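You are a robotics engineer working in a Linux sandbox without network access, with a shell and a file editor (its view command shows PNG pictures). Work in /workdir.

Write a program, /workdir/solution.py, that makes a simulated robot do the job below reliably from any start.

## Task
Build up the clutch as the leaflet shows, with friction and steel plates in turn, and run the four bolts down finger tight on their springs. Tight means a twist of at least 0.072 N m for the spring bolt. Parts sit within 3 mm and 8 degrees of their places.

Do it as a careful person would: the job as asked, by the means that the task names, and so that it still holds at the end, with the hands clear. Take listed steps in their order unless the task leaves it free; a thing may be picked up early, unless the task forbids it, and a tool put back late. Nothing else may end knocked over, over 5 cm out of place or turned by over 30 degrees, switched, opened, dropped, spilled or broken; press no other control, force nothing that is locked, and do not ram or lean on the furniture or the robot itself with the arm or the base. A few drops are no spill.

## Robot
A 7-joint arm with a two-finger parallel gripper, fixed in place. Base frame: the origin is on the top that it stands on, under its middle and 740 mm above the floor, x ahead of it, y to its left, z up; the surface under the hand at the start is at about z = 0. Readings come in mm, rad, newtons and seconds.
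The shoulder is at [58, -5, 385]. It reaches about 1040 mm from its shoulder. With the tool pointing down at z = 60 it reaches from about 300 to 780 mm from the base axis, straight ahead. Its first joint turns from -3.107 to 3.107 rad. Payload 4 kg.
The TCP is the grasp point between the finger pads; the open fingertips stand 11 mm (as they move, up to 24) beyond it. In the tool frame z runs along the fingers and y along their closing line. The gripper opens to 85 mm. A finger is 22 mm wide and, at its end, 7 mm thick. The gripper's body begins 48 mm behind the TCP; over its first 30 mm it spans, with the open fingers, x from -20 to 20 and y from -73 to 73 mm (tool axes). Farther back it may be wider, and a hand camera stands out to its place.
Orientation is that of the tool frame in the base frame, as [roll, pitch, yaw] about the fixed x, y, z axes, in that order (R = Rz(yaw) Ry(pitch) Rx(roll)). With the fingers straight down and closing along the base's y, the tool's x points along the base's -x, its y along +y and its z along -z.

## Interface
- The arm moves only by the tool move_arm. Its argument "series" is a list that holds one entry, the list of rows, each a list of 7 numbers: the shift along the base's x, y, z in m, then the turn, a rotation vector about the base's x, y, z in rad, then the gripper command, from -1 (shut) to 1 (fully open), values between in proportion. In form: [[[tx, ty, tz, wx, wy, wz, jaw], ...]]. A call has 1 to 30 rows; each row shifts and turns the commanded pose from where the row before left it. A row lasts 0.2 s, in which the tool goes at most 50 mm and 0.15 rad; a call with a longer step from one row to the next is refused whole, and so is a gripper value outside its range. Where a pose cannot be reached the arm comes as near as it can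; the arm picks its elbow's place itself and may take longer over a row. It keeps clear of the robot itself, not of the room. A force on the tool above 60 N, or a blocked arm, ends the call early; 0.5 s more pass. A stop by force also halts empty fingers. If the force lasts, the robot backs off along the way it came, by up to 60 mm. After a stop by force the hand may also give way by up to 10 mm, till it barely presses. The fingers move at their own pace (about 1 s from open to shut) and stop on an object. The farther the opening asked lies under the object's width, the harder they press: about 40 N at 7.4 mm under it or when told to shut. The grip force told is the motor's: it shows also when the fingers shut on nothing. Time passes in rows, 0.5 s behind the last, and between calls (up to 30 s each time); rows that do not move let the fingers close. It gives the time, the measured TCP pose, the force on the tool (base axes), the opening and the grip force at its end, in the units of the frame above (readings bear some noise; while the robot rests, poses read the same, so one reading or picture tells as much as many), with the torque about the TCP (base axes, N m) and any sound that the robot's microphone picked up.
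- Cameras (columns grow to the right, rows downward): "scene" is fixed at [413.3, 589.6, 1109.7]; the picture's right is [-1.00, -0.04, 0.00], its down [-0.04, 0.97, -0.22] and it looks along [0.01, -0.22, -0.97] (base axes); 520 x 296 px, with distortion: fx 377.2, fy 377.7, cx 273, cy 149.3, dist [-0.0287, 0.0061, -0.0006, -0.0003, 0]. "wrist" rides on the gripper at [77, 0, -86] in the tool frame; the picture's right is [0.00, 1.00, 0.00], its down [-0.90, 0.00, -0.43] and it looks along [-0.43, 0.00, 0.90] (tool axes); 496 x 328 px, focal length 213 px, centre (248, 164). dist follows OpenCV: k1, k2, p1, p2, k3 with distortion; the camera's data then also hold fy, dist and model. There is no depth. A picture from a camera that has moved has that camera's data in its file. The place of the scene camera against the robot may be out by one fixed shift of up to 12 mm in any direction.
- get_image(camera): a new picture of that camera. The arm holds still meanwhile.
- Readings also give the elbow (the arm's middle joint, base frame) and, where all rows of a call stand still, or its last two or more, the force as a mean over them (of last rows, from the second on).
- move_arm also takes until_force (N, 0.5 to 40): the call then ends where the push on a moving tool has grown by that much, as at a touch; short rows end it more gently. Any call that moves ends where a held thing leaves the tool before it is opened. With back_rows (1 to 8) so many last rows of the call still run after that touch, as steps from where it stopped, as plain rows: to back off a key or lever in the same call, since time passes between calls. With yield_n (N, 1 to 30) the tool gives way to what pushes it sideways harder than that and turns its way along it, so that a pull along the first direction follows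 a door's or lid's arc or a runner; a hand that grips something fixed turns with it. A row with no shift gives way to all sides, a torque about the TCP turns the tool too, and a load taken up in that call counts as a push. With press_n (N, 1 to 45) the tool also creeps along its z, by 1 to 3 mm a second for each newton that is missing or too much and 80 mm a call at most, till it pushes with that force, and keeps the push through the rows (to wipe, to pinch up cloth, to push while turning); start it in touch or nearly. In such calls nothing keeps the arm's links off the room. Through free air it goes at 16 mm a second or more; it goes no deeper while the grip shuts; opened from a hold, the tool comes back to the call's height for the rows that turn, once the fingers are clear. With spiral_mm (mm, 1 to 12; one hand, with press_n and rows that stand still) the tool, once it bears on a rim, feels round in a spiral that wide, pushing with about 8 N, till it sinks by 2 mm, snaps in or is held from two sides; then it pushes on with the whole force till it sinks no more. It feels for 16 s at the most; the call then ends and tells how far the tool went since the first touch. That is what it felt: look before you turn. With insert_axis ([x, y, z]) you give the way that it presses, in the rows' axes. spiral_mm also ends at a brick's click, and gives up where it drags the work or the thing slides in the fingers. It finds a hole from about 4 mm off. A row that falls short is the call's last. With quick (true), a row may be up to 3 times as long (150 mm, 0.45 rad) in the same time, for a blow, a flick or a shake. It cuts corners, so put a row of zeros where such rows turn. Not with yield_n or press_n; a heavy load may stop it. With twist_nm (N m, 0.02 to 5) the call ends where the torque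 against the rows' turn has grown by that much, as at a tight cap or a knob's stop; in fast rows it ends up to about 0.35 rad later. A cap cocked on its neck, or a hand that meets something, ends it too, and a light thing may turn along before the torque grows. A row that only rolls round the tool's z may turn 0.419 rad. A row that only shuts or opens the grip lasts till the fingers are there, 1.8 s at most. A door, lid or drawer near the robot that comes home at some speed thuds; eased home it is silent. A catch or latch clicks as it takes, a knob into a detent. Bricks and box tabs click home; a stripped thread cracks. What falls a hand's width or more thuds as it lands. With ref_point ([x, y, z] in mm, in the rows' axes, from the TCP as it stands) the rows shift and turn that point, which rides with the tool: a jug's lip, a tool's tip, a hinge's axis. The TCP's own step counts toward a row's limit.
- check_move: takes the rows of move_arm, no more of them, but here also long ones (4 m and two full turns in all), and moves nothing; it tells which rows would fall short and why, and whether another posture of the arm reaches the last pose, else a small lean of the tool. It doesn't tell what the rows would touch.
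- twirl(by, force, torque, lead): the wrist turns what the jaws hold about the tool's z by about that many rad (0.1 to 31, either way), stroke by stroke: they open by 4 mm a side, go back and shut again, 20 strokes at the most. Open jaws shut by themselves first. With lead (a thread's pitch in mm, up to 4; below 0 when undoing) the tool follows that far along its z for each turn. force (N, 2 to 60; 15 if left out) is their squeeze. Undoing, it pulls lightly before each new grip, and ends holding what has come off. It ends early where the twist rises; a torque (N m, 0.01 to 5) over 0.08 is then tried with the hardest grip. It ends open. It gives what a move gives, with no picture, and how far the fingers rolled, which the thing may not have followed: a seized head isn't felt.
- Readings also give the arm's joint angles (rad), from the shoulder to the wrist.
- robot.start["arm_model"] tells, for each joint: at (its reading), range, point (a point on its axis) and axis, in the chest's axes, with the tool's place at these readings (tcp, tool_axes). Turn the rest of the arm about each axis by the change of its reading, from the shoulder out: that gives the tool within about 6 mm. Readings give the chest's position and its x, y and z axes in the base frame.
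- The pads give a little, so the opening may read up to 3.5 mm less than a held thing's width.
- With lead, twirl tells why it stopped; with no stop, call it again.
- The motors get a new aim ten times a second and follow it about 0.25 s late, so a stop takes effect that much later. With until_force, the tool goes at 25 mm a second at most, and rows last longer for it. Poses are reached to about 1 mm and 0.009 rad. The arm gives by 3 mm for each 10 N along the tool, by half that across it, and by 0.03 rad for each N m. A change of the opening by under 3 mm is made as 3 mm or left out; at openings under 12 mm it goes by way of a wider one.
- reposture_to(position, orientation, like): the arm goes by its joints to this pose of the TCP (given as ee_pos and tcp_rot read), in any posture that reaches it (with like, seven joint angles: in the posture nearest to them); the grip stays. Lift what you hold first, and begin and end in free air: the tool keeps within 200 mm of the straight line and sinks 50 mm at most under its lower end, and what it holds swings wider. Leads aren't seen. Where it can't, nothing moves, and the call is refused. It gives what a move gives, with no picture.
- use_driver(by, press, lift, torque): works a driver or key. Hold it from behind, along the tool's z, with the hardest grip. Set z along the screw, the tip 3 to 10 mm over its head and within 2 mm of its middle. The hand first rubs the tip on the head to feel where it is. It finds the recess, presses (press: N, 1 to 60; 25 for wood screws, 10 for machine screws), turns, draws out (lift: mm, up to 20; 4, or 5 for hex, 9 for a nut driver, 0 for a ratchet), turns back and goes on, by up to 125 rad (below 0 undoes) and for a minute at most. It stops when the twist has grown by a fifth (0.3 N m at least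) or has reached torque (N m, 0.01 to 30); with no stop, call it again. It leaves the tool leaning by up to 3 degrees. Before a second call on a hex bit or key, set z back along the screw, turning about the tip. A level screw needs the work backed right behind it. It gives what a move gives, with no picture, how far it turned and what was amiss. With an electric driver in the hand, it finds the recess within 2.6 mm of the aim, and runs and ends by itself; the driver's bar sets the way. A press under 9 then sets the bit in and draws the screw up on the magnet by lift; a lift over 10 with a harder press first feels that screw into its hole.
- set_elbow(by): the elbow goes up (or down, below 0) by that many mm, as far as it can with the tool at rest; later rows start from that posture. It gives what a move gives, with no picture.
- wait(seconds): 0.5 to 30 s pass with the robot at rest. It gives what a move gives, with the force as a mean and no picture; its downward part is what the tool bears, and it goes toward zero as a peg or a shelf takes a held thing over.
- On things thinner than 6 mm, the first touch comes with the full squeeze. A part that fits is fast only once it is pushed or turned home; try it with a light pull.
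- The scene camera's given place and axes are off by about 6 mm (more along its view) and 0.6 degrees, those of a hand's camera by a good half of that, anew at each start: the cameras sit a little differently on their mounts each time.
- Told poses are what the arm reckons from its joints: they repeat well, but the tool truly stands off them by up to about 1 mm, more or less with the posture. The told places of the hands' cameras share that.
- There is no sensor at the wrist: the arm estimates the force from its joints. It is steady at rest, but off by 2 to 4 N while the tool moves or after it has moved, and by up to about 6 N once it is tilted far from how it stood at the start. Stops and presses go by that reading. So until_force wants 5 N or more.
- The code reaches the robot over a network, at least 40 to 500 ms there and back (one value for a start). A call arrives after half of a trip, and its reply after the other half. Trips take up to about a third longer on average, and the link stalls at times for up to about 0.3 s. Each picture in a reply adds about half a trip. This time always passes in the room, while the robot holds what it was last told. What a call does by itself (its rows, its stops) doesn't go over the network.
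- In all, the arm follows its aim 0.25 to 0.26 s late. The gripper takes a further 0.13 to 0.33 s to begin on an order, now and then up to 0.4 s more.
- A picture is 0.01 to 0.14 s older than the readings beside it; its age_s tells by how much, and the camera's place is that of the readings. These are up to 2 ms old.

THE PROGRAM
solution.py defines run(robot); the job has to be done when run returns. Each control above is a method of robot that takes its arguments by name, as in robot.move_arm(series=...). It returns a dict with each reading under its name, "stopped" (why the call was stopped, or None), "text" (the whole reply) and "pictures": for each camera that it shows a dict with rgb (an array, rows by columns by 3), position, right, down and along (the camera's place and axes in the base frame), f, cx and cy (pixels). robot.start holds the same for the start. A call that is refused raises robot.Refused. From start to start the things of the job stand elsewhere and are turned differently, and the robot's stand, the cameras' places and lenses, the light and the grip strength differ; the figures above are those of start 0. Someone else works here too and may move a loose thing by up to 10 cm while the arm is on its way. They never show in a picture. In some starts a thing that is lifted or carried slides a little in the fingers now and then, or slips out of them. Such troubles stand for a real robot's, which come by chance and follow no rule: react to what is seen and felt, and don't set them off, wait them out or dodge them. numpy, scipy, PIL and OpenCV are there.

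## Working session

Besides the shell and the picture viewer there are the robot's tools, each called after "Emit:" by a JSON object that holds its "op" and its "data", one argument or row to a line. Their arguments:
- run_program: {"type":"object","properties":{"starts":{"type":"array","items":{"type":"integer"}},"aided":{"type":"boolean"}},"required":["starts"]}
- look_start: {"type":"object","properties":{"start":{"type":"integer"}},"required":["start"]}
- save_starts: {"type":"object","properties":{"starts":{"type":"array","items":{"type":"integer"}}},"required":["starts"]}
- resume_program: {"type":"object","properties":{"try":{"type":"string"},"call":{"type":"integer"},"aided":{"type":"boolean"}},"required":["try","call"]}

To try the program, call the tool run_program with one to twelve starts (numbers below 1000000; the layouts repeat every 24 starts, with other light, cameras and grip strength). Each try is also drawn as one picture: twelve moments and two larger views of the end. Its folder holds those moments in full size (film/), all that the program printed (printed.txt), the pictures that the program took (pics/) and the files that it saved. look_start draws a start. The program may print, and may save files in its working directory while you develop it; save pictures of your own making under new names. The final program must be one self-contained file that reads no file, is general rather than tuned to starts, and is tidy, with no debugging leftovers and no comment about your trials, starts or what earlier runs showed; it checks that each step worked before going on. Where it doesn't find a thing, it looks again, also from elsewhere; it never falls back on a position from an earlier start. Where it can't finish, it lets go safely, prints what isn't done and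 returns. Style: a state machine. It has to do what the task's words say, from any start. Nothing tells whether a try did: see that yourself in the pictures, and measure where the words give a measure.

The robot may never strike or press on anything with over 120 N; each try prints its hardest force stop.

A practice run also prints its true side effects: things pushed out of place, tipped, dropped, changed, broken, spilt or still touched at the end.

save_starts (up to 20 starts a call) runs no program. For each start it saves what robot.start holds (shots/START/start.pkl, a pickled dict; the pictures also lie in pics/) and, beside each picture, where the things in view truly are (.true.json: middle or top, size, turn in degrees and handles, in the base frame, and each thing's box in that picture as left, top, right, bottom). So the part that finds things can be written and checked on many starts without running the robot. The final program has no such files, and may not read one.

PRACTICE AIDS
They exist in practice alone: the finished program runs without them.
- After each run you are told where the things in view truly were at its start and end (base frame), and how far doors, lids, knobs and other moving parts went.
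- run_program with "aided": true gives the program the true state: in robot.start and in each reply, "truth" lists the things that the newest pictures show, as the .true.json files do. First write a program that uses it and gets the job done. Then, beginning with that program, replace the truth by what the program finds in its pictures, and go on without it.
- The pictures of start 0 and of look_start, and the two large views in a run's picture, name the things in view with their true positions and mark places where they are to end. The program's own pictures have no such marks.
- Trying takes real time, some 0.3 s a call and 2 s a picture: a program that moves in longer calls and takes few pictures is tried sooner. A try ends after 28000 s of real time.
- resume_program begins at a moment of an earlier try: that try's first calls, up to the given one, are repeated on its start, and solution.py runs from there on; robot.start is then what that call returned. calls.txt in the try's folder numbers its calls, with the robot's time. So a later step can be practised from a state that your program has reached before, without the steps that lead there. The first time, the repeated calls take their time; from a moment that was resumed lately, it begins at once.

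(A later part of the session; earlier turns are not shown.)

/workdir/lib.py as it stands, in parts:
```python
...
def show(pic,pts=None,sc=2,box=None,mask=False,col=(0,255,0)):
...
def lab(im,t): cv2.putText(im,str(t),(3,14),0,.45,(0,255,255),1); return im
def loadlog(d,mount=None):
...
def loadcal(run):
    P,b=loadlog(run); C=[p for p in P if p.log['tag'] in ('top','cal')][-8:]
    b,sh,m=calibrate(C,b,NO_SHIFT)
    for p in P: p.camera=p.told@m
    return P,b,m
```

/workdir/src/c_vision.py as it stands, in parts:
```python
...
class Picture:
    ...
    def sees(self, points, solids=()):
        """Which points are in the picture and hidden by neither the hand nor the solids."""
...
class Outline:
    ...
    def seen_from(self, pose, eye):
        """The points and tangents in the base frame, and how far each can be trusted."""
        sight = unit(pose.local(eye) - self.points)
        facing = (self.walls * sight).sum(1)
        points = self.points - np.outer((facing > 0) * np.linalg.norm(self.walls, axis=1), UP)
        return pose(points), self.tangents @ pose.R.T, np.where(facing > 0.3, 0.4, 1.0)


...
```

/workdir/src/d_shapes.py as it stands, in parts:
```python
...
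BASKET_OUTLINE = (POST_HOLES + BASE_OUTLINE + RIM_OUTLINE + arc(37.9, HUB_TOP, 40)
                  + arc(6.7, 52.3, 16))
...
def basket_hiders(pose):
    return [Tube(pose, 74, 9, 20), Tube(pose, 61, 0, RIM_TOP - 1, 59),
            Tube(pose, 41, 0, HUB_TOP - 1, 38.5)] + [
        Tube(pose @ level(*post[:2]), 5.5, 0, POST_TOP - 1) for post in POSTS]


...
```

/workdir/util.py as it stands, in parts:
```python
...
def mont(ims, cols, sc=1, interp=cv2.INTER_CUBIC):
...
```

Emit:
{"op": "run_program", "data": {
  "starts": [1,2,4,5,6,7,8,9,10,11,12,13],
  "aided": true
}}

```text
start 1: the program ran to its end; ended at 122 s after 51 calls; force stops 0; side effects: none; picture: runs/010_start1/film.png
truly, at the start (base frame, mm): friction plate middle [178.0, 837.0, 14.0], turned -86.0 degrees; steel plate middle [192.0, 232.0, 13.0], turned -77.0 degrees; friction plate middle [128.0, 689.0, 14.0], turned -86.0 degrees; steel plate middle [199.0, 84.0, 13.0], turned -55.0 degrees; friction plate middle [326.0, 788.0, 14.0], turned -86.0 degrees; steel plate middle [348.0, 239.0, 13.0], turned -33.0 degrees; friction plate middle [276.0, 640.0, 14.0], turned -86.0 degrees; clutch pressure plate middle [287.0, 39.0, 22.0], turned 68.0 degrees; release bearing middle [140.0, 340.0, 24.0], turned -89.0 degrees; lifter pin middle [424.0, 521.0, 12.0], turned 126.0 degrees; clutch spring middle [135.0, 524.0, 34.0], turned -89.0 degrees; clutch spring middle [136.0, 478.0, 34.0], turned -89.0 degrees; clutch spring middle [137.0, 432.0, 34.0], turned -89.0 degrees; clutch spring middle [138.0, 386.0, 34.0], turned -89.0 degrees; spring bolt middle [407.0, 350.0, 10.0], turned 151.0 degrees; spring bolt middle [309.0, 553.0, 10.0], turned -161.0 degrees
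truly, at the end (base frame, mm): friction plate middle [178.0, 837.0, 14.0], turned -86.0 degrees; steel plate middle [192.0, 232.0, 13.0], turned -77.0 degrees; friction plate middle [128.0, 689.0, 14.0], turned -86.0 degrees; steel plate middle [199.0, 84.0, 13.0], turned -55.0 degrees; friction plate middle [326.0, 788.0, 14.0], turned -86.0 degrees; steel plate middle [348.0, 239.0, 13.0], turned -33.0 degrees; friction plate middle [276.0, 640.0, 14.0], turned -86.0 degrees; clutch pressure plate middle [287.0, 39.0, 22.0], turned 68.0 degrees; release bearing middle [140.0, 340.0, 24.0], turned -89.0 degrees; clutch spring middle [135.0, 524.0, 34.0], turned -89.0 degrees; clutch spring middle [136.0, 478.0, 34.0], turned -89.0 degrees; clutch spring middle [137.0, 432.0, 34.0], turned -89.0 degrees; clutch spring middle [138.0, 386.0, 34.0], turned -89.0 degrees; spring bolt middle [407.0, 350.0, 10.0], turned 151.0 degrees; spring bolt middle [309.0, 553.0, 10.0], turned -161.0 degrees; spring bolt middle [53.0, 402.0, 10.0], turned 55.0 degrees

start 2: the program ran to its end; ended at 88 s after 48 calls; force stops 0; side effects: none; picture: runs/010_start2/film.png
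truly, at the start (base frame, mm): friction plate middle [739.0, -232.0, 14.0], turned -161.0 degrees; steel plate middle [112.0, -230.0, 13.0], turned -165.0 degrees; friction plate middle [583.0, -222.0, 14.0], turned -161.0 degrees; steel plate middle [-36.0, -239.0, 13.0], turned -143.0 degrees; friction plate middle [728.0, -388.0, 14.0], turned -161.0 degrees; steel plate middle [122.0, -385.0, 13.0], turned -121.0 degrees; friction plate middle [572.0, -377.0, 14.0], turned -161.0 degrees; clutch pressure plate middle [44.0, -480.0, 9.0], turned -3.0 degrees; release bearing middle [248.0, -147.0, 24.0], turned -180.0 degrees; lifter pin middle [359.0, -48.0, 12.0], turned 50.0 degrees; clutch spring middle [432.0, -147.0, 34.0], turned 180.0 degrees; clutch spring middle [386.0, -147.0, 34.0], turned 180.0 degrees; clutch spring middle [340.0, -147.0, 34.0], turned 180.0 degrees; clutch spring middle [294.0, -147.0, 34.0], turned 180.0 degrees; spring bolt middle [450.0, -356.0, 10.0], turned 133.0 degrees; spring bolt middle [254.0, -71.0, 10.0], turned 86.0 degrees
truly, at the end (base frame, mm): friction plate middle [739.0, -232.0, 14.0], turned -161.0 degrees; steel plate middle [112.0, -230.0, 13.0], turned -165.0 degrees; friction plate middle [583.0, -222.0, 14.0], turned -161.0 degrees; steel plate middle [-36.0, -239.0, 13.0], turned -143.0 degrees; friction plate middle [728.0, -388.0, 14.0], turned -161.0 degrees; steel plate middle [122.0, -385.0, 13.0], turned -121.0 degrees; friction plate middle [572.0, -377.0, 14.0], turned -161.0 degrees; clutch pressure plate middle [44.0, -480.0, 9.0], turned -3.0 degrees; release bearing middle [248.0, -147.0, 24.0], turned -180.0 degrees; lifter pin middle [359.0, -48.0, 12.0], turned 50.0 degrees; clutch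 spring middle [432.0, -147.0, 34.0], turned 180.0 degrees; clutch spring middle [386.0, -147.0, 34.0], turned 180.0 degrees; clutch spring middle [340.0, -147.0, 34.0], turned 180.0 degrees; clutch spring middle [294.0, -147.0, 34.0], turned 180.0 degrees; spring bolt middle [551.0, -92.0, 10.0], turned 22.0 degrees; spring bolt middle [402.0, -49.0, 10.0], turned -14.0 degrees

start 4: the program ran to its end; ended at 125 s after 47 calls; force stops 0; side effects: none; picture: runs/010_start4/film.png
truly, at the start (base frame, mm): friction plate middle [241.0, 811.0, 14.0], turned -87.0 degrees; steel plate middle [263.0, 162.0, 13.0], turned -73.0 degrees; friction plate middle [189.0, 664.0, 14.0], turned -87.0 degrees; steel plate middle [278.0, 15.0, 13.0], turned -51.0 degrees; friction plate middle [388.0, 759.0, 14.0], turned -87.0 degrees; steel plate middle [418.0, 178.0, 13.0], turned -29.0 degrees; friction plate middle [336.0, 612.0, 14.0], turned -87.0 degrees; clutch pressure plate middle [311.0, 100.0, 23.0], turned 87.0 degrees; release bearing middle [206.0, 279.0, 24.0], turned -89.0 degrees; lifter pin middle [348.0, 321.0, 20.0], turned -169.0 degrees; clutch spring middle [201.0, 463.0, 34.0], turned -89.0 degrees; clutch spring middle [202.0, 417.0, 34.0], turned -89.0 degrees; clutch spring middle [203.0, 371.0, 34.0], turned -89.0 degrees; clutch spring middle [205.0, 325.0, 34.0], turned -89.0 degrees; spring bolt middle [497.0, 370.0, 10.0], turned 8.0 degrees; spring bolt middle [404.0, 505.0, 10.0], turned 123.0 degrees
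truly, at the end (base frame, mm): friction plate middle [241.0, 811.0, 14.0], turned -87.0 degrees; steel plate middle [263.0, 162.0, 13.0], turned -73.0 degrees; friction plate middle [189.0, 664.0, 14.0], turned -87.0 degrees; steel plate middle [278.0, 15.0, 13.0], turned -51.0 degrees; friction plate middle [388.0, 759.0, 14.0], turned -87.0 degrees; steel plate middle [418.0, 178.0, 13.0], turned -29.0 degrees; friction plate middle [336.0, 612.0, 14.0], turned -87.0 degrees; clutch pressure plate middle [311.0, 100.0, 23.0], turned 87.0 degrees; release bearing middle [206.0, 279.0, 24.0], turned -89.0 degrees; lifter pin middle [348.0, 321.0, 20.0], turned -169.0 degrees; clutch spring middle [201.0, 463.0, 34.0], turned -89.0 degrees; clutch spring middle [202.0, 417.0, 34.0], turned -89.0 degrees; clutch spring middle [203.0, 371.0, 34.0], turned -89.0 degrees; clutch spring middle [205.0, 325.0, 34.0], turned -89.0 degrees; spring bolt middle [497.0, 370.0, 10.0], turned 8.0 degrees; spring bolt middle [404.0, 505.0, 10.0], turned 123.0 degrees

start 5: the program ran to its end; ended at 24 s after 14 calls; force stops 0; side effects: none; picture: runs/010_start5/film.png
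truly, at the start (base frame, mm): friction plate middle [257.0, 839.0, 14.0], turned -84.0 degrees; steel plate middle [218.0, 199.0, 13.0], turned -69.0 degrees; friction plate middle [213.0, 689.0, 14.0], turned -84.0 degrees; steel plate middle [243.0, 53.0, 13.0], turned -47.0 degrees; friction plate middle [407.0, 794.0, 14.0], turned -84.0 degrees; steel plate middle [372.0, 225.0, 13.0], turned -25.0 degrees; friction plate middle [362.0, 645.0, 14.0], turned -84.0 degrees; clutch pressure plate middle [387.0, 124.0, 22.0], turned 135.0 degrees; release bearing middle [197.0, 348.0, 24.0], turned -90.0 degrees; lifter pin middle [484.0, 367.0, 12.0], turned 49.0 degrees; clutch spring middle [197.0, 532.0, 34.0], turned -90.0 degrees; clutch spring middle [197.0, 486.0, 34.0], turned -90.0 degrees; clutch spring middle [197.0, 440.0, 34.0], turned -90.0 degrees; clutch spring middle [197.0, 394.0, 34.0], turned -90.0 degrees; spring bolt middle [86.0, 568.0, 10.0], turned 45.0 degrees; spring bolt middle [66.0, 458.0, 10.0], turned 157.0 degrees
truly, at the end (base frame, mm): friction plate middle [257.0, 839.0, 14.0], turned -84.0 degrees; steel plate middle [218.0, 199.0, 13.0], turned -69.0 degrees; friction plate middle [213.0, 689.0, 14.0], turned -84.0 degrees; steel plate middle [243.0, 53.0, 13.0], turned -47.0 degrees; friction plate middle [407.0, 794.0, 14.0], turned -84.0 degrees; steel plate middle [372.0, 225.0, 13.0], turned -25.0 degrees; friction plate middle [362.0, 645.0, 14.0], turned -84.0 degrees; clutch pressure plate middle [387.0, 124.0, 22.0], turned 135.0 degrees; release bearing middle [197.0, 348.0, 24.0], turned -90.0 degrees; lifter pin middle [484.0, 367.0, 12.0], turned 49.0 degrees; clutch spring middle [197.0, 532.0, 34.0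], turned -90.0 degrees; clutch spring middle [197.0, 486.0, 34.0], turned -90.0 degrees; clutch spring middle [197.0, 440.0, 34.0], turned -90.0 degrees; clutch spring middle [197.0, 394.0, 34.0], turned -90.0 degrees; spring bolt middle [86.0, 568.0, 10.0], turned 45.0 degrees; spring bolt middle [66.0, 458.0, 10.0], turned 157.0 degrees

start 6: the program ran to its end; ended at 137 s after 64 calls; force stops 0; side effects: none; picture: runs/010_start6/film.png
truly, at the start (base frame, mm): friction plate middle [258.0, 813.0, 14.0], turned -71.0 degrees; steel plate middle [190.0, 215.0, 13.0], turned -71.0 degrees; friction plate middle [250.0, 657.0, 14.0], turned -71.0 degrees; steel plate middle [211.0, 68.0, 13.0], turned -49.0 degrees; friction plate middle [414.0, 804.0, 14.0], turned -71.0 degrees; steel plate middle [344.0, 237.0, 13.0], turned -27.0 degrees; friction plate middle [405.0, 649.0, 14.0], turned -71.0 degrees; clutch pressure plate middle [455.0, 78.0, 9.0], turned -22.0 degrees; release bearing middle [197.0, 348.0, 24.0], turned -90.0 degrees; lifter pin middle [157.0, 415.0, 12.0], turned 117.0 degrees; clutch spring middle [197.0, 532.0, 34.0], turned -90.0 degrees; clutch spring middle [197.0, 486.0, 34.0], turned -90.0 degrees; clutch spring middle [197.0, 440.0, 34.0], turned -90.0 degrees; clutch spring middle [197.0, 394.0, 34.0], turned -90.0 degrees; spring bolt middle [109.0, 573.0, 10.0], turned -171.0 degrees; spring bolt middle [92.0, 382.0, 10.0], turned -159.0 degrees
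truly, at the end (base frame, mm): friction plate middle [258.0, 813.0, 14.0], turned -71.0 degrees; steel plate middle [190.0, 215.0, 13.0], turned -71.0 degrees; friction plate middle [250.0, 657.0, 14.0], turned -71.0 degrees; steel plate middle [211.0, 68.0, 13.0], turned -49.0 degrees; friction plate middle [414.0, 804.0, 14.0], turned -71.0 degrees; steel plate middle [344.0, 237.0, 13.0], turned -27.0 degrees; friction plate middle [405.0, 649.0, 14.0], turned -71.0 degrees; clutch pressure plate middle [455.0, 78.0, 9.0], turned -22.0 degrees; release bearing middle [197.0, 348.0, 24.0], turned -90.0 degrees; clutch spring middle [197.0, 532.0, 34.0], turned -90.0 degrees; clutch spring middle [197.0, 486.0, 34.0], turned -90.0 degrees; clutch spring middle [197.0, 440.0, 34.0], turned -90.0 degrees; clutch spring middle [197.0, 394.0, 34.0], turned -90.0 degrees; spring bolt middle [109.0, 573.0, 10.0], turned -171.0 degrees; spring bolt middle [295.0, 345.0, 10.0], turned 98.0 degrees; mainshaft middle [435.0, -55.0, 51.0], turned -90.0 degrees

start 7: the program ran to its end; ended at 100 s after 47 calls; force stops 0; side effects: none; picture: runs/010_start7/film.png
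truly, at the start (base frame, mm): friction plate middle [16.0, 259.0, 14.0], turned 12.0 degrees; steel plate middle [644.0, 174.0, 13.0], turned 17.0 degrees; friction plate middle [170.0, 232.0, 14.0], turned 12.0 degrees; steel plate middle [791.0, 189.0, 13.0], turned 39.0 degrees; friction plate middle [43.0, 413.0, 14.0], turned 12.0 degrees; steel plate middle [628.0, 329.0, 13.0], turned 61.0 degrees; friction plate middle [197.0, 385.0, 14.0], turned 12.0 degrees; clutch pressure plate middle [656.0, 257.0, 23.0], turned 121.0 degrees; release bearing middle [502.0, 197.0, 24.0], turned 0.0 degrees; lifter pin middle [318.0, 286.0, 12.0], turned 161.0 degrees; clutch spring middle [318.0, 197.0, 34.0], turned 0.0 degrees; clutch spring middle [364.0, 197.0, 34.0], turned 0.0 degrees; clutch spring middle [410.0, 197.0, 34.0], turned 0.0 degrees; clutch spring middle [456.0, 197.0, 34.0], turned 0.0 degrees; spring bolt middle [303.0, 139.0, 10.0], turned -114.0 degrees; spring bolt middle [519.0, 341.0, 10.0], turned 147.0 degrees
truly, at the end (base frame, mm): friction plate middle [16.0, 259.0, 14.0], turned 12.0 degrees; steel plate middle [644.0, 174.0, 13.0], turned 17.0 degrees; steel plate middle [791.0, 189.0, 13.0], turned 39.0 degrees; friction plate middle [43.0, 413.0, 14.0], turned 12.0 degrees; steel plate middle [628.0, 329.0, 13.0], turned 61.0 degrees; friction plate middle [197.0, 385.0, 14.0], turned 12.0 degrees; clutch pressure plate middle [656.0, 257.0, 23.0], turned 121.0 degrees; release bearing middle [502.0, 197.0, 24.0], turned 0.0 degrees; clutch spring middle [318.0, 197.0, 34.0], turned 0.0 degrees; clutch spring middle [364.0, 197.0, 34.0], turned 0.0 degrees; clutch spring middle [410.0, 197.0, 34.0], turned 0.0 degrees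; clutch spring middle [456.0, 197.0, 34.0], turned 0.0 degrees; spring bolt middle [303.0, 139.0, 10.0], turned -114.0 degrees; spring bolt middle [519.0, 341.0, 10.0], turned 147.0 degrees; spring bolt middle [530.0, 102.0, 10.0], turned -105.0 degrees; spring bolt middle [359.0, 139.0, 10.0], turned 124.0 degrees

start 8: the program ran to its end; ended at 12 s after 8 calls; force stops 0; side effects: none; picture: runs/010_start8/film.png
truly, at the start (base frame, mm): friction plate middle [206.0, 200.0, 14.0], turned -43.0 degrees; steel plate middle [554.0, -321.0, 13.0], turned -34.0 degrees; friction plate middle [270.0, 58.0, 14.0], turned -43.0 degrees; steel plate middle [660.0, -425.0, 13.0], turned -12.0 degrees; friction plate middle [348.0, 265.0, 14.0], turned -43.0 degrees; steel plate middle [664.0, -209.0, 13.0], turned 10.0 degrees; friction plate middle [412.0, 123.0, 14.0], turned -43.0 degrees; clutch pressure plate middle [660.0, -441.0, 23.0], turned 52.0 degrees; release bearing middle [494.0, -216.0, 24.0], turned -45.0 degrees; lifter pin middle [336.0, -222.0, 12.0], turned -52.0 degrees; clutch spring middle [364.0, -86.0, 34.0], turned -45.0 degrees; clutch spring middle [397.0, -118.0, 34.0], turned -45.0 degrees; clutch spring middle [429.0, -151.0, 34.0], turned -45.0 degrees; clutch spring middle [462.0, -183.0, 34.0], turned -45.0 degrees; spring bolt middle [535.0, 53.0, 18.0], turned -111.0 degrees; spring bolt middle [623.0, 67.0, 10.0], turned -30.0 degrees
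truly, at the end (base frame, mm): friction plate middle [206.0, 200.0, 14.0], turned -43.0 degrees; steel plate middle [554.0, -321.0, 13.0], turned -34.0 degrees; friction plate middle [270.0, 58.0, 14.0], turned -43.0 degrees; steel plate middle [660.0, -425.0, 13.0], turned -12.0 degrees; friction plate middle [348.0, 265.0, 14.0], turned -43.0 degrees; steel plate middle [664.0, -209.0, 13.0], turned 10.0 degrees; friction plate middle [412.0, 123.0, 14.0], turned -43.0 degrees; clutch pressure plate middle [660.0, -441.0, 23.0], turned 52.0 degrees; release bearing middle [494.0, -216.0, 24.0], turned -45.0 degrees; lifter pin middle [336.0, -222.0, 12.0], turned -52.0 degrees; clutch spring middle [364.0, -86.0, 34.0], turned -45.0 degrees; clutch spring middle [397.0, -118.0, 34.0], turned -45.0 degrees; clutch spring middle [429.0, -151.0, 34.0], turned -45.0 degrees; clutch spring middle [462.0, -183.0, 34.0], turned -45.0 degrees; spring bolt middle [535.0, 53.0, 18.0], turned -111.0 degrees; spring bolt middle [623.0, 67.0, 10.0], turned -30.0 degrees

start 9: the program ran to its end; ended at 102 s after 47 calls; force stops 0; side effects: none; picture: runs/010_start9/film.png
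truly, at the start (base frame, mm): friction plate middle [131.0, 292.0, 14.0], turned -35.0 degrees; steel plate middle [506.0, -204.0, 13.0], turned -39.0 degrees; friction plate middle [214.0, 160.0, 14.0], turned -35.0 degrees; steel plate middle [602.0, -316.0, 13.0], turned -17.0 degrees; friction plate middle [263.0, 375.0, 14.0], turned -35.0 degrees; steel plate middle [625.0, -103.0, 13.0], turned 5.0 degrees; friction plate middle [346.0, 243.0, 14.0], turned -35.0 degrees; clutch pressure plate middle [547.0, -216.0, 23.0], turned 145.0 degrees; release bearing middle [424.0, -150.0, 24.0], turned -43.0 degrees; lifter pin middle [266.0, -79.0, 12.0], turned -97.0 degrees; clutch spring middle [290.0, -24.0, 34.0], turned -43.0 degrees; clutch spring middle [324.0, -56.0, 34.0], turned -43.0 degrees; clutch spring middle [357.0, -87.0, 34.0], turned -43.0 degrees; clutch spring middle [391.0, -119.0, 34.0], turned -43.0 degrees; spring bolt middle [374.0, -211.0, 10.0], turned 5.0 degrees; spring bolt middle [201.0, -112.0, 10.0], turned -147.0 degrees
truly, at the end (base frame, mm): friction plate middle [131.0, 292.0, 14.0], turned -35.0 degrees; steel plate middle [506.0, -204.0, 13.0], turned -39.0 degrees; friction plate middle [214.0, 160.0, 14.0], turned -35.0 degrees; steel plate middle [602.0, -316.0, 13.0], turned -17.0 degrees; friction plate middle [263.0, 375.0, 14.0], turned -35.0 degrees; steel plate middle [625.0, -103.0, 13.0], turned 5.0 degrees; friction plate middle [346.0, 243.0, 14.0], turned -35.0 degrees; clutch pressure plate middle [547.0, -216.0, 23.0], turned 145.0 degrees; release bearing middle [424.0, -150.0, 24.0], turned -43.0 degrees; lifter pin middle [266.0, -79.0, 12.0], turned -97.0 degrees; clutch spring middle [290.0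, -24.0, 34.0], turned -43.0 degrees; clutch spring middle [324.0, -56.0, 34.0], turned -43.0 degrees; clutch spring middle [357.0, -87.0, 34.0], turned -43.0 degrees; clutch spring middle [391.0, -119.0, 34.0], turned -43.0 degrees; spring bolt middle [374.0, -211.0, 10.0], turned 5.0 degrees; spring bolt middle [201.0, -112.0, 10.0], turned -147.0 degrees

start 10: the program ran to its end; ended at 109 s after 47 calls; force stops 0; side effects: none; picture: runs/010_start10/film.png
truly, at the start (base frame, mm): friction plate middle [291.0, 693.0, 14.0], turned -73.0 degrees; steel plate middle [265.0, 82.0, 13.0], turned -81.0 degrees; friction plate middle [276.0, 537.0, 14.0], turned -73.0 degrees; steel plate middle [260.0, -66.0, 19.0], turned -60.0 degrees; friction plate middle [446.0, 678.0, 14.0], turned -73.0 degrees; steel plate middle [421.0, 77.0, 13.0], turned -37.0 degrees; friction plate middle [431.0, 522.0, 14.0], turned -73.0 degrees; clutch pressure plate middle [306.0, -73.0, 20.0], turned -50.0 degrees; release bearing middle [197.0, 198.0, 24.0], turned -90.0 degrees; lifter pin middle [479.0, 314.0, 12.0], turned 166.0 degrees; clutch spring middle [197.0, 382.0, 34.0], turned -90.0 degrees; clutch spring middle [197.0, 336.0, 34.0], turned -90.0 degrees; clutch spring middle [197.0, 290.0, 34.0], turned -90.0 degrees; clutch spring middle [197.0, 244.0, 34.0], turned -90.0 degrees; spring bolt middle [112.0, 249.0, 10.0], turned -34.0 degrees; spring bolt middle [116.0, 300.0, 10.0], turned 25.0 degrees
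truly, at the end (base frame, mm): friction plate middle [291.0, 693.0, 14.0], turned -73.0 degrees; steel plate middle [265.0, 82.0, 13.0], turned -81.0 degrees; friction plate middle [276.0, 537.0, 14.0], turned -73.0 degrees; steel plate middle [260.0, -66.0, 19.0], turned -60.0 degrees; friction plate middle [446.0, 678.0, 14.0], turned -73.0 degrees; steel plate middle [421.0, 77.0, 13.0], turned -37.0 degrees; friction plate middle [431.0, 522.0, 14.0], turned -73.0 degrees; clutch pressure plate middle [306.0, -73.0, 20.0], turned -50.0 degrees; release bearing middle [197.0, 198.0, 24.0], turned -90.0 degrees; lifter pin middle [479.0, 314.0, 12.0], turned 166.0 degrees; clutch spring middle [197.0, 382.0, 34.0], turned -90.0 degrees; clutch spring middle [197.0, 336.0, 34.0], turned -90.0 degrees; clutch spring middle [197.0, 290.0, 34.0], turned -90.0 degrees; clutch spring middle [197.0, 244.0, 34.0], turned -90.0 degrees; spring bolt middle [112.0, 249.0, 10.0], turned -34.0 degrees; spring bolt middle [116.0, 300.0, 10.0], turned 25.0 degrees

start 11: the program ran to its end; ended at 108 s after 47 calls; force stops 0; side effects: none; picture: runs/010_start11/film.png
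truly, at the start (base frame, mm): friction plate middle [345.0, -760.0, 14.0], turned 110.0 degrees; steel plate middle [416.0, -187.0, 13.0], turned 96.0 degrees; friction plate middle [353.0, -604.0, 14.0], turned 110.0 degrees; steel plate middle [429.0, -40.0, 13.0], turned 118.0 degrees; friction plate middle [189.0, -753.0, 14.0], turned 110.0 degrees; steel plate middle [260.0, -173.0, 13.0], turned 140.0 degrees; friction plate middle [197.0, -597.0, 14.0], turned 110.0 degrees; clutch pressure plate middle [393.0, 53.0, 17.0], turned -86.0 degrees; release bearing middle [403.0, -298.0, 24.0], turned 90.0 degrees; lifter pin middle [524.0, -430.0, 12.0], turned -171.0 degrees; clutch spring middle [403.0, -482.0, 34.0], turned 90.0 degrees; clutch spring middle [403.0, -436.0, 34.0], turned 90.0 degrees; clutch spring middle [403.0, -390.0, 34.0], turned 90.0 degrees; clutch spring middle [403.0, -344.0, 34.0], turned 90.0 degrees; spring bolt middle [529.0, -389.0, 10.0], turned -5.0 degrees; spring bolt middle [146.0, -260.0, 10.0], turned 140.0 degrees
truly, at the end (base frame, mm): friction plate middle [345.0, -760.0, 14.0], turned 110.0 degrees; steel plate middle [416.0, -187.0, 13.0], turned 96.0 degrees; friction plate middle [353.0, -604.0, 14.0], turned 110.0 degrees; steel plate middle [429.0, -40.0, 13.0], turned 118.0 degrees; friction plate middle [189.0, -753.0, 14.0], turned 110.0 degrees; steel plate middle [260.0, -173.0, 13.0], turned 140.0 degrees; friction plate middle [197.0, -597.0, 14.0], turned 110.0 degrees; clutch pressure plate middle [393.0, 53.0, 17.0], turned -86.0 degrees; release bearing middle [403.0, -298.0, 24.0], turned 90.0 degrees; lifter pin middle [524.0, -430.0, 12.0], turned -171.0 degrees; clutch spring middle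 [403.0, -482.0, 34.0], turned 90.0 degrees; clutch spring middle [403.0, -436.0, 34.0], turned 90.0 degrees; clutch spring middle [403.0, -390.0, 34.0], turned 90.0 degrees; clutch spring middle [403.0, -344.0, 34.0], turned 90.0 degrees; spring bolt middle [529.0, -389.0, 10.0], turned -5.0 degrees; spring bolt middle [146.0, -260.0, 10.0], turned 140.0 degrees

start 12: the program ran to its end; ended at 100 s after 50 calls; force stops 0; side effects: none; picture: runs/010_start12/film.png
truly, at the start (base frame, mm): friction plate middle [613.0, 430.0, 14.0], turned -127.0 degrees; steel plate middle [261.0, -57.0, 13.0], turned -122.0 degrees; friction plate middle [479.0, 351.0, 14.0], turned -127.0 degrees; steel plate middle [161.0, -166.0, 13.0], turned -100.0 degrees; friction plate middle [693.0, 296.0, 14.0], turned -127.0 degrees; steel plate middle [376.0, -163.0, 13.0], turned -78.0 degrees; friction plate middle [559.0, 216.0, 14.0], turned -127.0 degrees; clutch pressure plate middle [353.0, -326.0, 9.0], turned -28.0 degrees; release bearing middle [293.0, 56.0, 24.0], turned -134.0 degrees; lifter pin middle [242.0, 207.0, 12.0], turned -36.0 degrees; clutch spring middle [421.0, 188.0, 34.0], turned -134.0 degrees; clutch spring middle [389.0, 155.0, 34.0], turned -134.0 degrees; clutch spring middle [357.0, 122.0, 34.0], turned -134.0 degrees; clutch spring middle [325.0, 89.0, 34.0], turned -134.0 degrees; spring bolt middle [389.0, -30.0, 12.0], turned -102.0 degrees; spring bolt middle [531.0, 123.0, 10.0], turned 161.0 degrees
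truly, at the end (base frame, mm): friction plate middle [613.0, 430.0, 14.0], turned -127.0 degrees; steel plate middle [261.0, -57.0, 13.0], turned -122.0 degrees; friction plate middle [479.0, 351.0, 14.0], turned -127.0 degrees; steel plate middle [161.0, -166.0, 13.0], turned -100.0 degrees; friction plate middle [693.0, 296.0, 14.0], turned -127.0 degrees; steel plate middle [376.0, -163.0, 13.0], turned -78.0 degrees; friction plate middle [559.0, 216.0, 14.0], turned -127.0 degrees; clutch pressure plate middle [353.0, -326.0, 9.0], turned -28.0 degrees; release bearing middle [293.0, 56.0, 24.0], turned -134.0 degrees; lifter pin middle [242.0, 207.0, 12.0], turned -36.0 degrees; clutch spring middle [421.0, 188.0, 34.0], turned -134.0 degrees; clutch spring middle [389.0, 155.0, 34.0], turned -134.0 degrees; clutch spring middle [357.0, 122.0, 34.0], turned -134.0 degrees; clutch spring middle [325.0, 89.0, 34.0], turned -134.0 degrees; spring bolt middle [389.0, -30.0, 12.0], turned -102.0 degrees; spring bolt middle [497.0, -86.0, 10.0], turned -45.0 degrees

start 13: the program ran to its end; ended at 201 s after 80 calls; force stops 0; side effects: none; picture: runs/010_start13/film.png
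truly, at the start (base frame, mm): friction plate middle [135.0, 820.0, 14.0], turned -61.0 degrees; steel plate middle [220.0, 210.0, 13.0], turned -74.0 degrees; friction plate middle [153.0, 665.0, 14.0], turned -61.0 degrees; steel plate middle [232.0, 62.0, 13.0], turned -52.0 degrees; friction plate middle [290.0, 838.0, 14.0], turned -61.0 degrees; steel plate middle [375.0, 222.0, 13.0], turned -30.0 degrees; friction plate middle [308.0, 683.0, 14.0], turned -61.0 degrees; clutch pressure plate middle [345.0, 253.0, 23.0], turned 81.0 degrees; release bearing middle [147.0, 348.0, 24.0], turned -90.0 degrees; lifter pin middle [73.0, 516.0, 12.0], turned -88.0 degrees; clutch spring middle [147.0, 532.0, 34.0], turned -90.0 degrees; clutch spring middle [147.0, 486.0, 34.0], turned -90.0 degrees; clutch spring middle [147.0, 440.0, 34.0], turned -90.0 degrees; clutch spring middle [147.0, 394.0, 34.0], turned -90.0 degrees; spring bolt middle [346.0, 553.0, 10.0], turned 153.0 degrees; spring bolt middle [90.0, 457.0, 10.0], turned 109.0 degrees
truly, at the end (base frame, mm): friction plate middle [135.0, 820.0, 14.0], turned -61.0 degrees; steel plate middle [220.0, 210.0, 13.0], turned -74.0 degrees; friction plate middle [153.0, 665.0, 14.0], turned -61.0 degrees; steel plate middle [232.0, 62.0, 13.0], turned -52.0 degrees; friction plate middle [290.0, 838.0, 14.0], turned -61.0 degrees; steel plate middle [375.0, 222.0, 13.0], turned -30.0 degrees; friction plate middle [308.0, 683.0, 14.0], turned -61.0 degrees; clutch pressure plate middle [345.0, 253.0, 23.0], turned 81.0 degrees; release bearing middle [147.0, 348.0, 24.0], turned -90.0 degrees; clutch spring middle [147.0, 532.0, 34.0], turned -90.0 degrees; clutch spring middle [147.0, 486.0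, 34.0], turned -90.0 degrees; clutch spring middle [147.0, 440.0, 34.0], turned -90.0 degrees; clutch spring middle [147.0, 394.0, 34.0], turned -90.0 degrees; spring bolt middle [346.0, 553.0, 10.0], turned 153.0 degrees; spring bolt middle [437.0, 384.0, 10.0], turned 147.0 degrees; clutch leaflet middle [575.0, 439.0, 133.0], turned -91.0 degrees
```

```bash
cd /workdir; for d in $(ls -d runs/010*); do echo $d; grep -v '^\s*$' $d/printed.txt | cut -c1-130; done
```

```text
runs/010_start1
basket share 0.6642857142857143 0.3562798798084259
cand [328. 456.   0.] (array([321.1, 439.7,   0. ]), np.float64(90.2895074955835)) 3.0
cal1 [319.73 440.55  -0.  ] 90.29 0.6663542642924086 [-1.84  3.11 -4.56] [ 0.0083  0.0045 -0.0012] 28.2
leaflet [  -8.7 -159.9    6.6] 0.8645833333333334
cal2 [319.68 440.62   0.  ] 90.11 0.7060778727445394 [-2.58  2.7  -3.41] [0.0075 0.0063 0.0036] 58.9
surveyed 79.5
done 120.9 {'lifter pin': 1, 'friction plate': 4, 'spring bolt': 4, 'clutch spring': 4, 'release bearing': 1, 'steel plate': 3, 'c
runs/010_start10
basket share 0.7092198581560284 0.4685937166213989
cand [384. 292.   0.] (array([364.3, 287.9,   0. ]), np.float64(90.22205513281683)) 4.7
cal1 [370.44 291.42   0.  ] 90.26 0.7410207939508506 [2.66 3.7  0.09] [-0.0015  0.0068  0.0006] 28.0
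leaflet [  16.  -157.2    5.8] 0.82
cal2 [370.32 291.23   0.  ] 89.83 0.7730358874878759 [3.16 3.59 1.37] [-0.0013  0.0046  0.0062] 54.7
surveyed 79.9
done 108.5 {'lifter pin': 1, 'friction plate': 4, 'clutch spring': 4, 'spring bolt': 2, 'release bearing': 1, 'steel plate': 3, 'c
runs/010_start11
basket share 0.6690647482014388 0.33300286531448364
cand [ 212. -396.    0.] (array([ 227.6, -387.8,    0. ]), np.float64(90.08690286196449)) 4.1
cal1 [ 229.57 -390.47   -0.  ] -90.04 0.6598130841121496 [-1.8   0.05 -0.54] [-0.0048 -0.0021  0.002 ] 22.8
leaflet [   6.1 -164.8    2.6] 0.8662790697674418
cal2 [ 229.46 -390.46    0.  ] -89.92 0.6752136752136753 [-1.23 -0.02  1.81] [-0.0046 -0.0039 -0.0003] 51.3
surveyed 73.8
done 106.9 {'friction plate': 4, 'clutch spring': 4, 'lifter pin': 1, 'spring bolt': 2, 'release bearing': 1, 'steel plate': 3, 'c
runs/010_start12
basket share 0.7402135231316725 0.3775390684604645
cand [460.  20.   0.] (array([462.9,  15.2,   0. ]), np.float64(45.13989779798056)) 2.6
cal1 [466.27  14.79   0.  ] 45.09 0.8110161443494777 [-4.27  0.65 -3.51] [-0.0024  0.0019  0.0041] 19.7
leaflet [  -1.9 -155.5    4.3] 0.9351351351351351
cal2 [466.28  14.74  -0.  ] 44.98 0.8505303760848602 [-4.48  0.79 -2.91] [-0.0019  0.0024  0.0066] 46.6
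surveyed 66.2
done 99.9 {'friction plate': 4, 'spring bolt': 3, 'clutch spring': 4, 'lifter pin': 1, 'release bearing': 1, 'steel plate': 3, 'cl
runs/010_start13
basket share 0.4142857142857143 0.33329740166664124
cand [ 272. -436.    0.] None 12.5
basket share 0.9035714285714286 0.36520975828170776
cand [324. 444.   0.] (array([316.2, 432. ,   0. ]), np.float64(89.80470473558434)) 25.7
cal1 [319.76 439.41   0.  ] 90.11 0.8203928905519177 [ 3.67 -0.86  0.61] [-0.0023  0.0108 -0.0038] 49.0
leaflet [   1.3 -157.9    5.9] 0.9153439153439153
cal2 [319.62 439.52   0.  ] 90.07 0.8761904761904762 [ 4.02 -1.05  1.52] [-0.0021  0.0101 -0.003 ] 76.3
surveyed 93.1
done 200.9 {'spring bolt': 4, 'friction plate': 4, 'friction plate rest': 1, 'clutch spring': 4, 'lifter pin': 1, 'spring block': 
runs/010_start2
basket share 0.7188612099644128 0.3991607129573822
cand [ 340. -328.    0.] (array([ 340.2, -319.4,    0. ]), np.float64(0.2441023380356198)) 2.0
cal1 [ 340.77 -319.49    0.  ] -0.14 0.7975402081362346 [2.01 0.99 0.83] [ 0.0014 -0.0055  0.0058] 17.8
leaflet [  -0.5 -157.1    4.5] 0.946524064171123
cal2 [ 340.74 -319.51    0.  ] -0.04 0.8300433317284545 [1.39 1.38 1.68] [ 0.003  -0.0035  0.0053] 44.3
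surveyed 62.8
done 88.3 {'spring bolt': 3, 'friction plate': 4, 'clutch spring': 4, 'lifter pin': 1, 'release bearing': 1, 'steel plate': 3, 'cl
runs/010_start4
basket share 0.7624113475177305 0.34753549098968506
cand [376. 392.   0.] (array([368.2, 389.8,   0. ]), np.float64(90.00127144379162)) 2.4
cal1 [370.48 390.89  -0.  ] 90.16 0.7446009389671362 [ 2.14  2.53 -2.8 ] [ 0.0006 -0.0001 -0.0039] 26.4
leaflet [ -14.1 -158.2    5.6] 0.9015544041450777
cal2 [370.58 390.91  -0.  ] 90.23 0.7897263562169947 [ 2.41  2.4  -1.77] [ 0.0005 -0.0005 -0.0047] 54.5
90 reposture_to was refused: it found no way there; nothing moved
surveyed 77.4
done 124.9 {'spring bolt': 2, 'friction plate': 4, 'clutch spring': 4, 'release bearing': 1, 'steel plate': 3, 'lifter pin': 1, 'c
runs/010_start5
cand [396. 432.   0.] None 2.8
basket share 0.4115384615384615 0.3042645752429962
cand [276. 456.   0.] None 5.0
cand [372. 556.   0.] None 8.2
cand [ 400. -220.    0.] None 14.5
cand [ 368. -376.    0.] None 16.8
cand [312. 304.   0.] None 24.0
Traceback (most recent call last):
  File "solution.py", line 922, in run
    try: body(robot)
         ~~~~^^^^^^^
  File "solution.py", line 941, in body
    eyes.mat=mat_colour(pic,basket); pic.set_mat(eyes.mat); scene.set_mat(mat_colour(scene,basket))
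             ~~~~~~~~~~^^^^^^^^^^^^
  File "solution.py", line 806, in mat_colour
    points = Grid(basket.p, 260, 6.0, 0).points.reshape(-1, 3)
                  ^^^^^^^^
AttributeError: 'NoneType' object has no attribute 'p'
runs/010_start6
basket share 0.851063829787234 0.5276193022727966
cand [380. 428.   0.] (array([366.2, 440.8,   0. ]), np.float64(89.76239593071855)) 2.9
cal1 [368.2  440.78   0.  ] 88.99 0.7331433998100665 [ 4.82 -2.61  7.94] [-0.0057 -0.0103  0.01  ] 26.5
leaflet [  22.  -155.     3.1] 0.7185929648241206
cal2 [368.57 440.63   0.  ] 89.94 0.6835260115606936 [ 0.16 -2.27  8.48] [-0.004   0.007  -0.0031] 58.2
surveyed 82.3
clutch leaflet [621.0, 463.0, 133.0] no view of a place
countershaft [435.0, -105.0, 51.0] no view of a place
done 136.4 {'clutch leaflet': 1, 'friction plate': 4, 'friction plate rest': 1, 'clutch spring': 4, 'spring bolt': 4, 'spring bloc
runs/010_start7
basket share 0.8785714285714286 0.4164961874485016
cand [404. 376.   0.] (array([408.8, 365.3,   0. ]), np.float64(0.42638128804362796)) 2.9
cal1 [409.69 370.93   0.  ] -179.76 0.89207258834766 [ 4.42 -1.65  0.71] [-0.0001  0.0025  0.0042] 26.4
leaflet [   0.2 -157.5    4.8] 0.9405405405405406
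cal2 [409.71 370.87   0.  ] -179.74 0.9064158224794983 [ 3.97 -0.86  1.14] [0.0027 0.0039 0.0038] 53.9
surveyed 72.0
done 99.7 {'friction plate': 4, 'lifter pin': 1, 'clutch spring': 4, 'spring bolt': 2, 'release bearing': 1, 'steel plate': 3, 'cl
runs/010_start8
cand [560.  -8.   0.] None 3.2
cand [452. -80.   0.] None 5.6
cand [ 600. -156.    0.] None 8.5
cand [408.  32.   0.] None 12.0
Traceback (most recent call last):
  File "solution.py", line 922, in run
    try: body(robot)
         ~~~~^^^^^^^
  File "solution.py", line 941, in body
    eyes.mat=mat_colour(pic,basket); pic.set_mat(eyes.mat); scene.set_mat(mat_colour(scene,basket))
             ~~~~~~~~~~^^^^^^^^^^^^
  File "solution.py", line 806, in mat_colour
    points = Grid(basket.p, 260, 6.0, 0).points.reshape(-1, 3)
                  ^^^^^^^^
AttributeError: 'NoneType' object has no attribute 'p'
runs/010_start9
basket share 0.8936170212765957 0.391036719083786
cand [484.  56.   0.] (array([482.6,  42.5,   0. ]), np.float64(135.09223916110867)) 3.4
cal1 [480.48  41.74   0.  ] 135.05 0.8696479543292103 [ 1.77 -1.82 -1.04] [-0.0023  0.0008  0.0004] 19.8
leaflet [ -33.6 -164.2    4.7] 0.8883248730964467
cal2 [480.44  41.82   0.  ] 135.0 0.8762638420799229 [ 2.18 -1.63 -0.32] [-0.0013 -0.0005  0.0015] 47.6
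surveyed 74.1
done 101.3 {'friction plate': 4, 'clutch spring': 4, 'spring bolt': 2, 'lifter pin': 1, 'release bearing': 1, 'steel plate': 3, 'c
```

```bash
cd /workdir && cat > t7.py <<'E'
from lib import *
ims=[]
for s in (5,8):
    p=loadlog(f'runs/010_start{s}')[0][0]; ims.append(lab(show(p,None,1),s)); ims.append((np.clip(p.red,0,1.5)*170).astype(np.uint8))
for s in (1,6,11,7):
    P,b,m=loadcal(f'runs/010_start{s}')
    for i in (3,7):
        p=P[i]; pts,_,_=BASKET_OUTLINE.seen_from(b,p.camera.p)
        ims.append(lab(show(p,pts[p.sees(pts,basket_hiders(b))],2,220),s))
cv2.imwrite('v/a.png',mont(ims,4))
E
python t7.py
```

```text
(no output)
```

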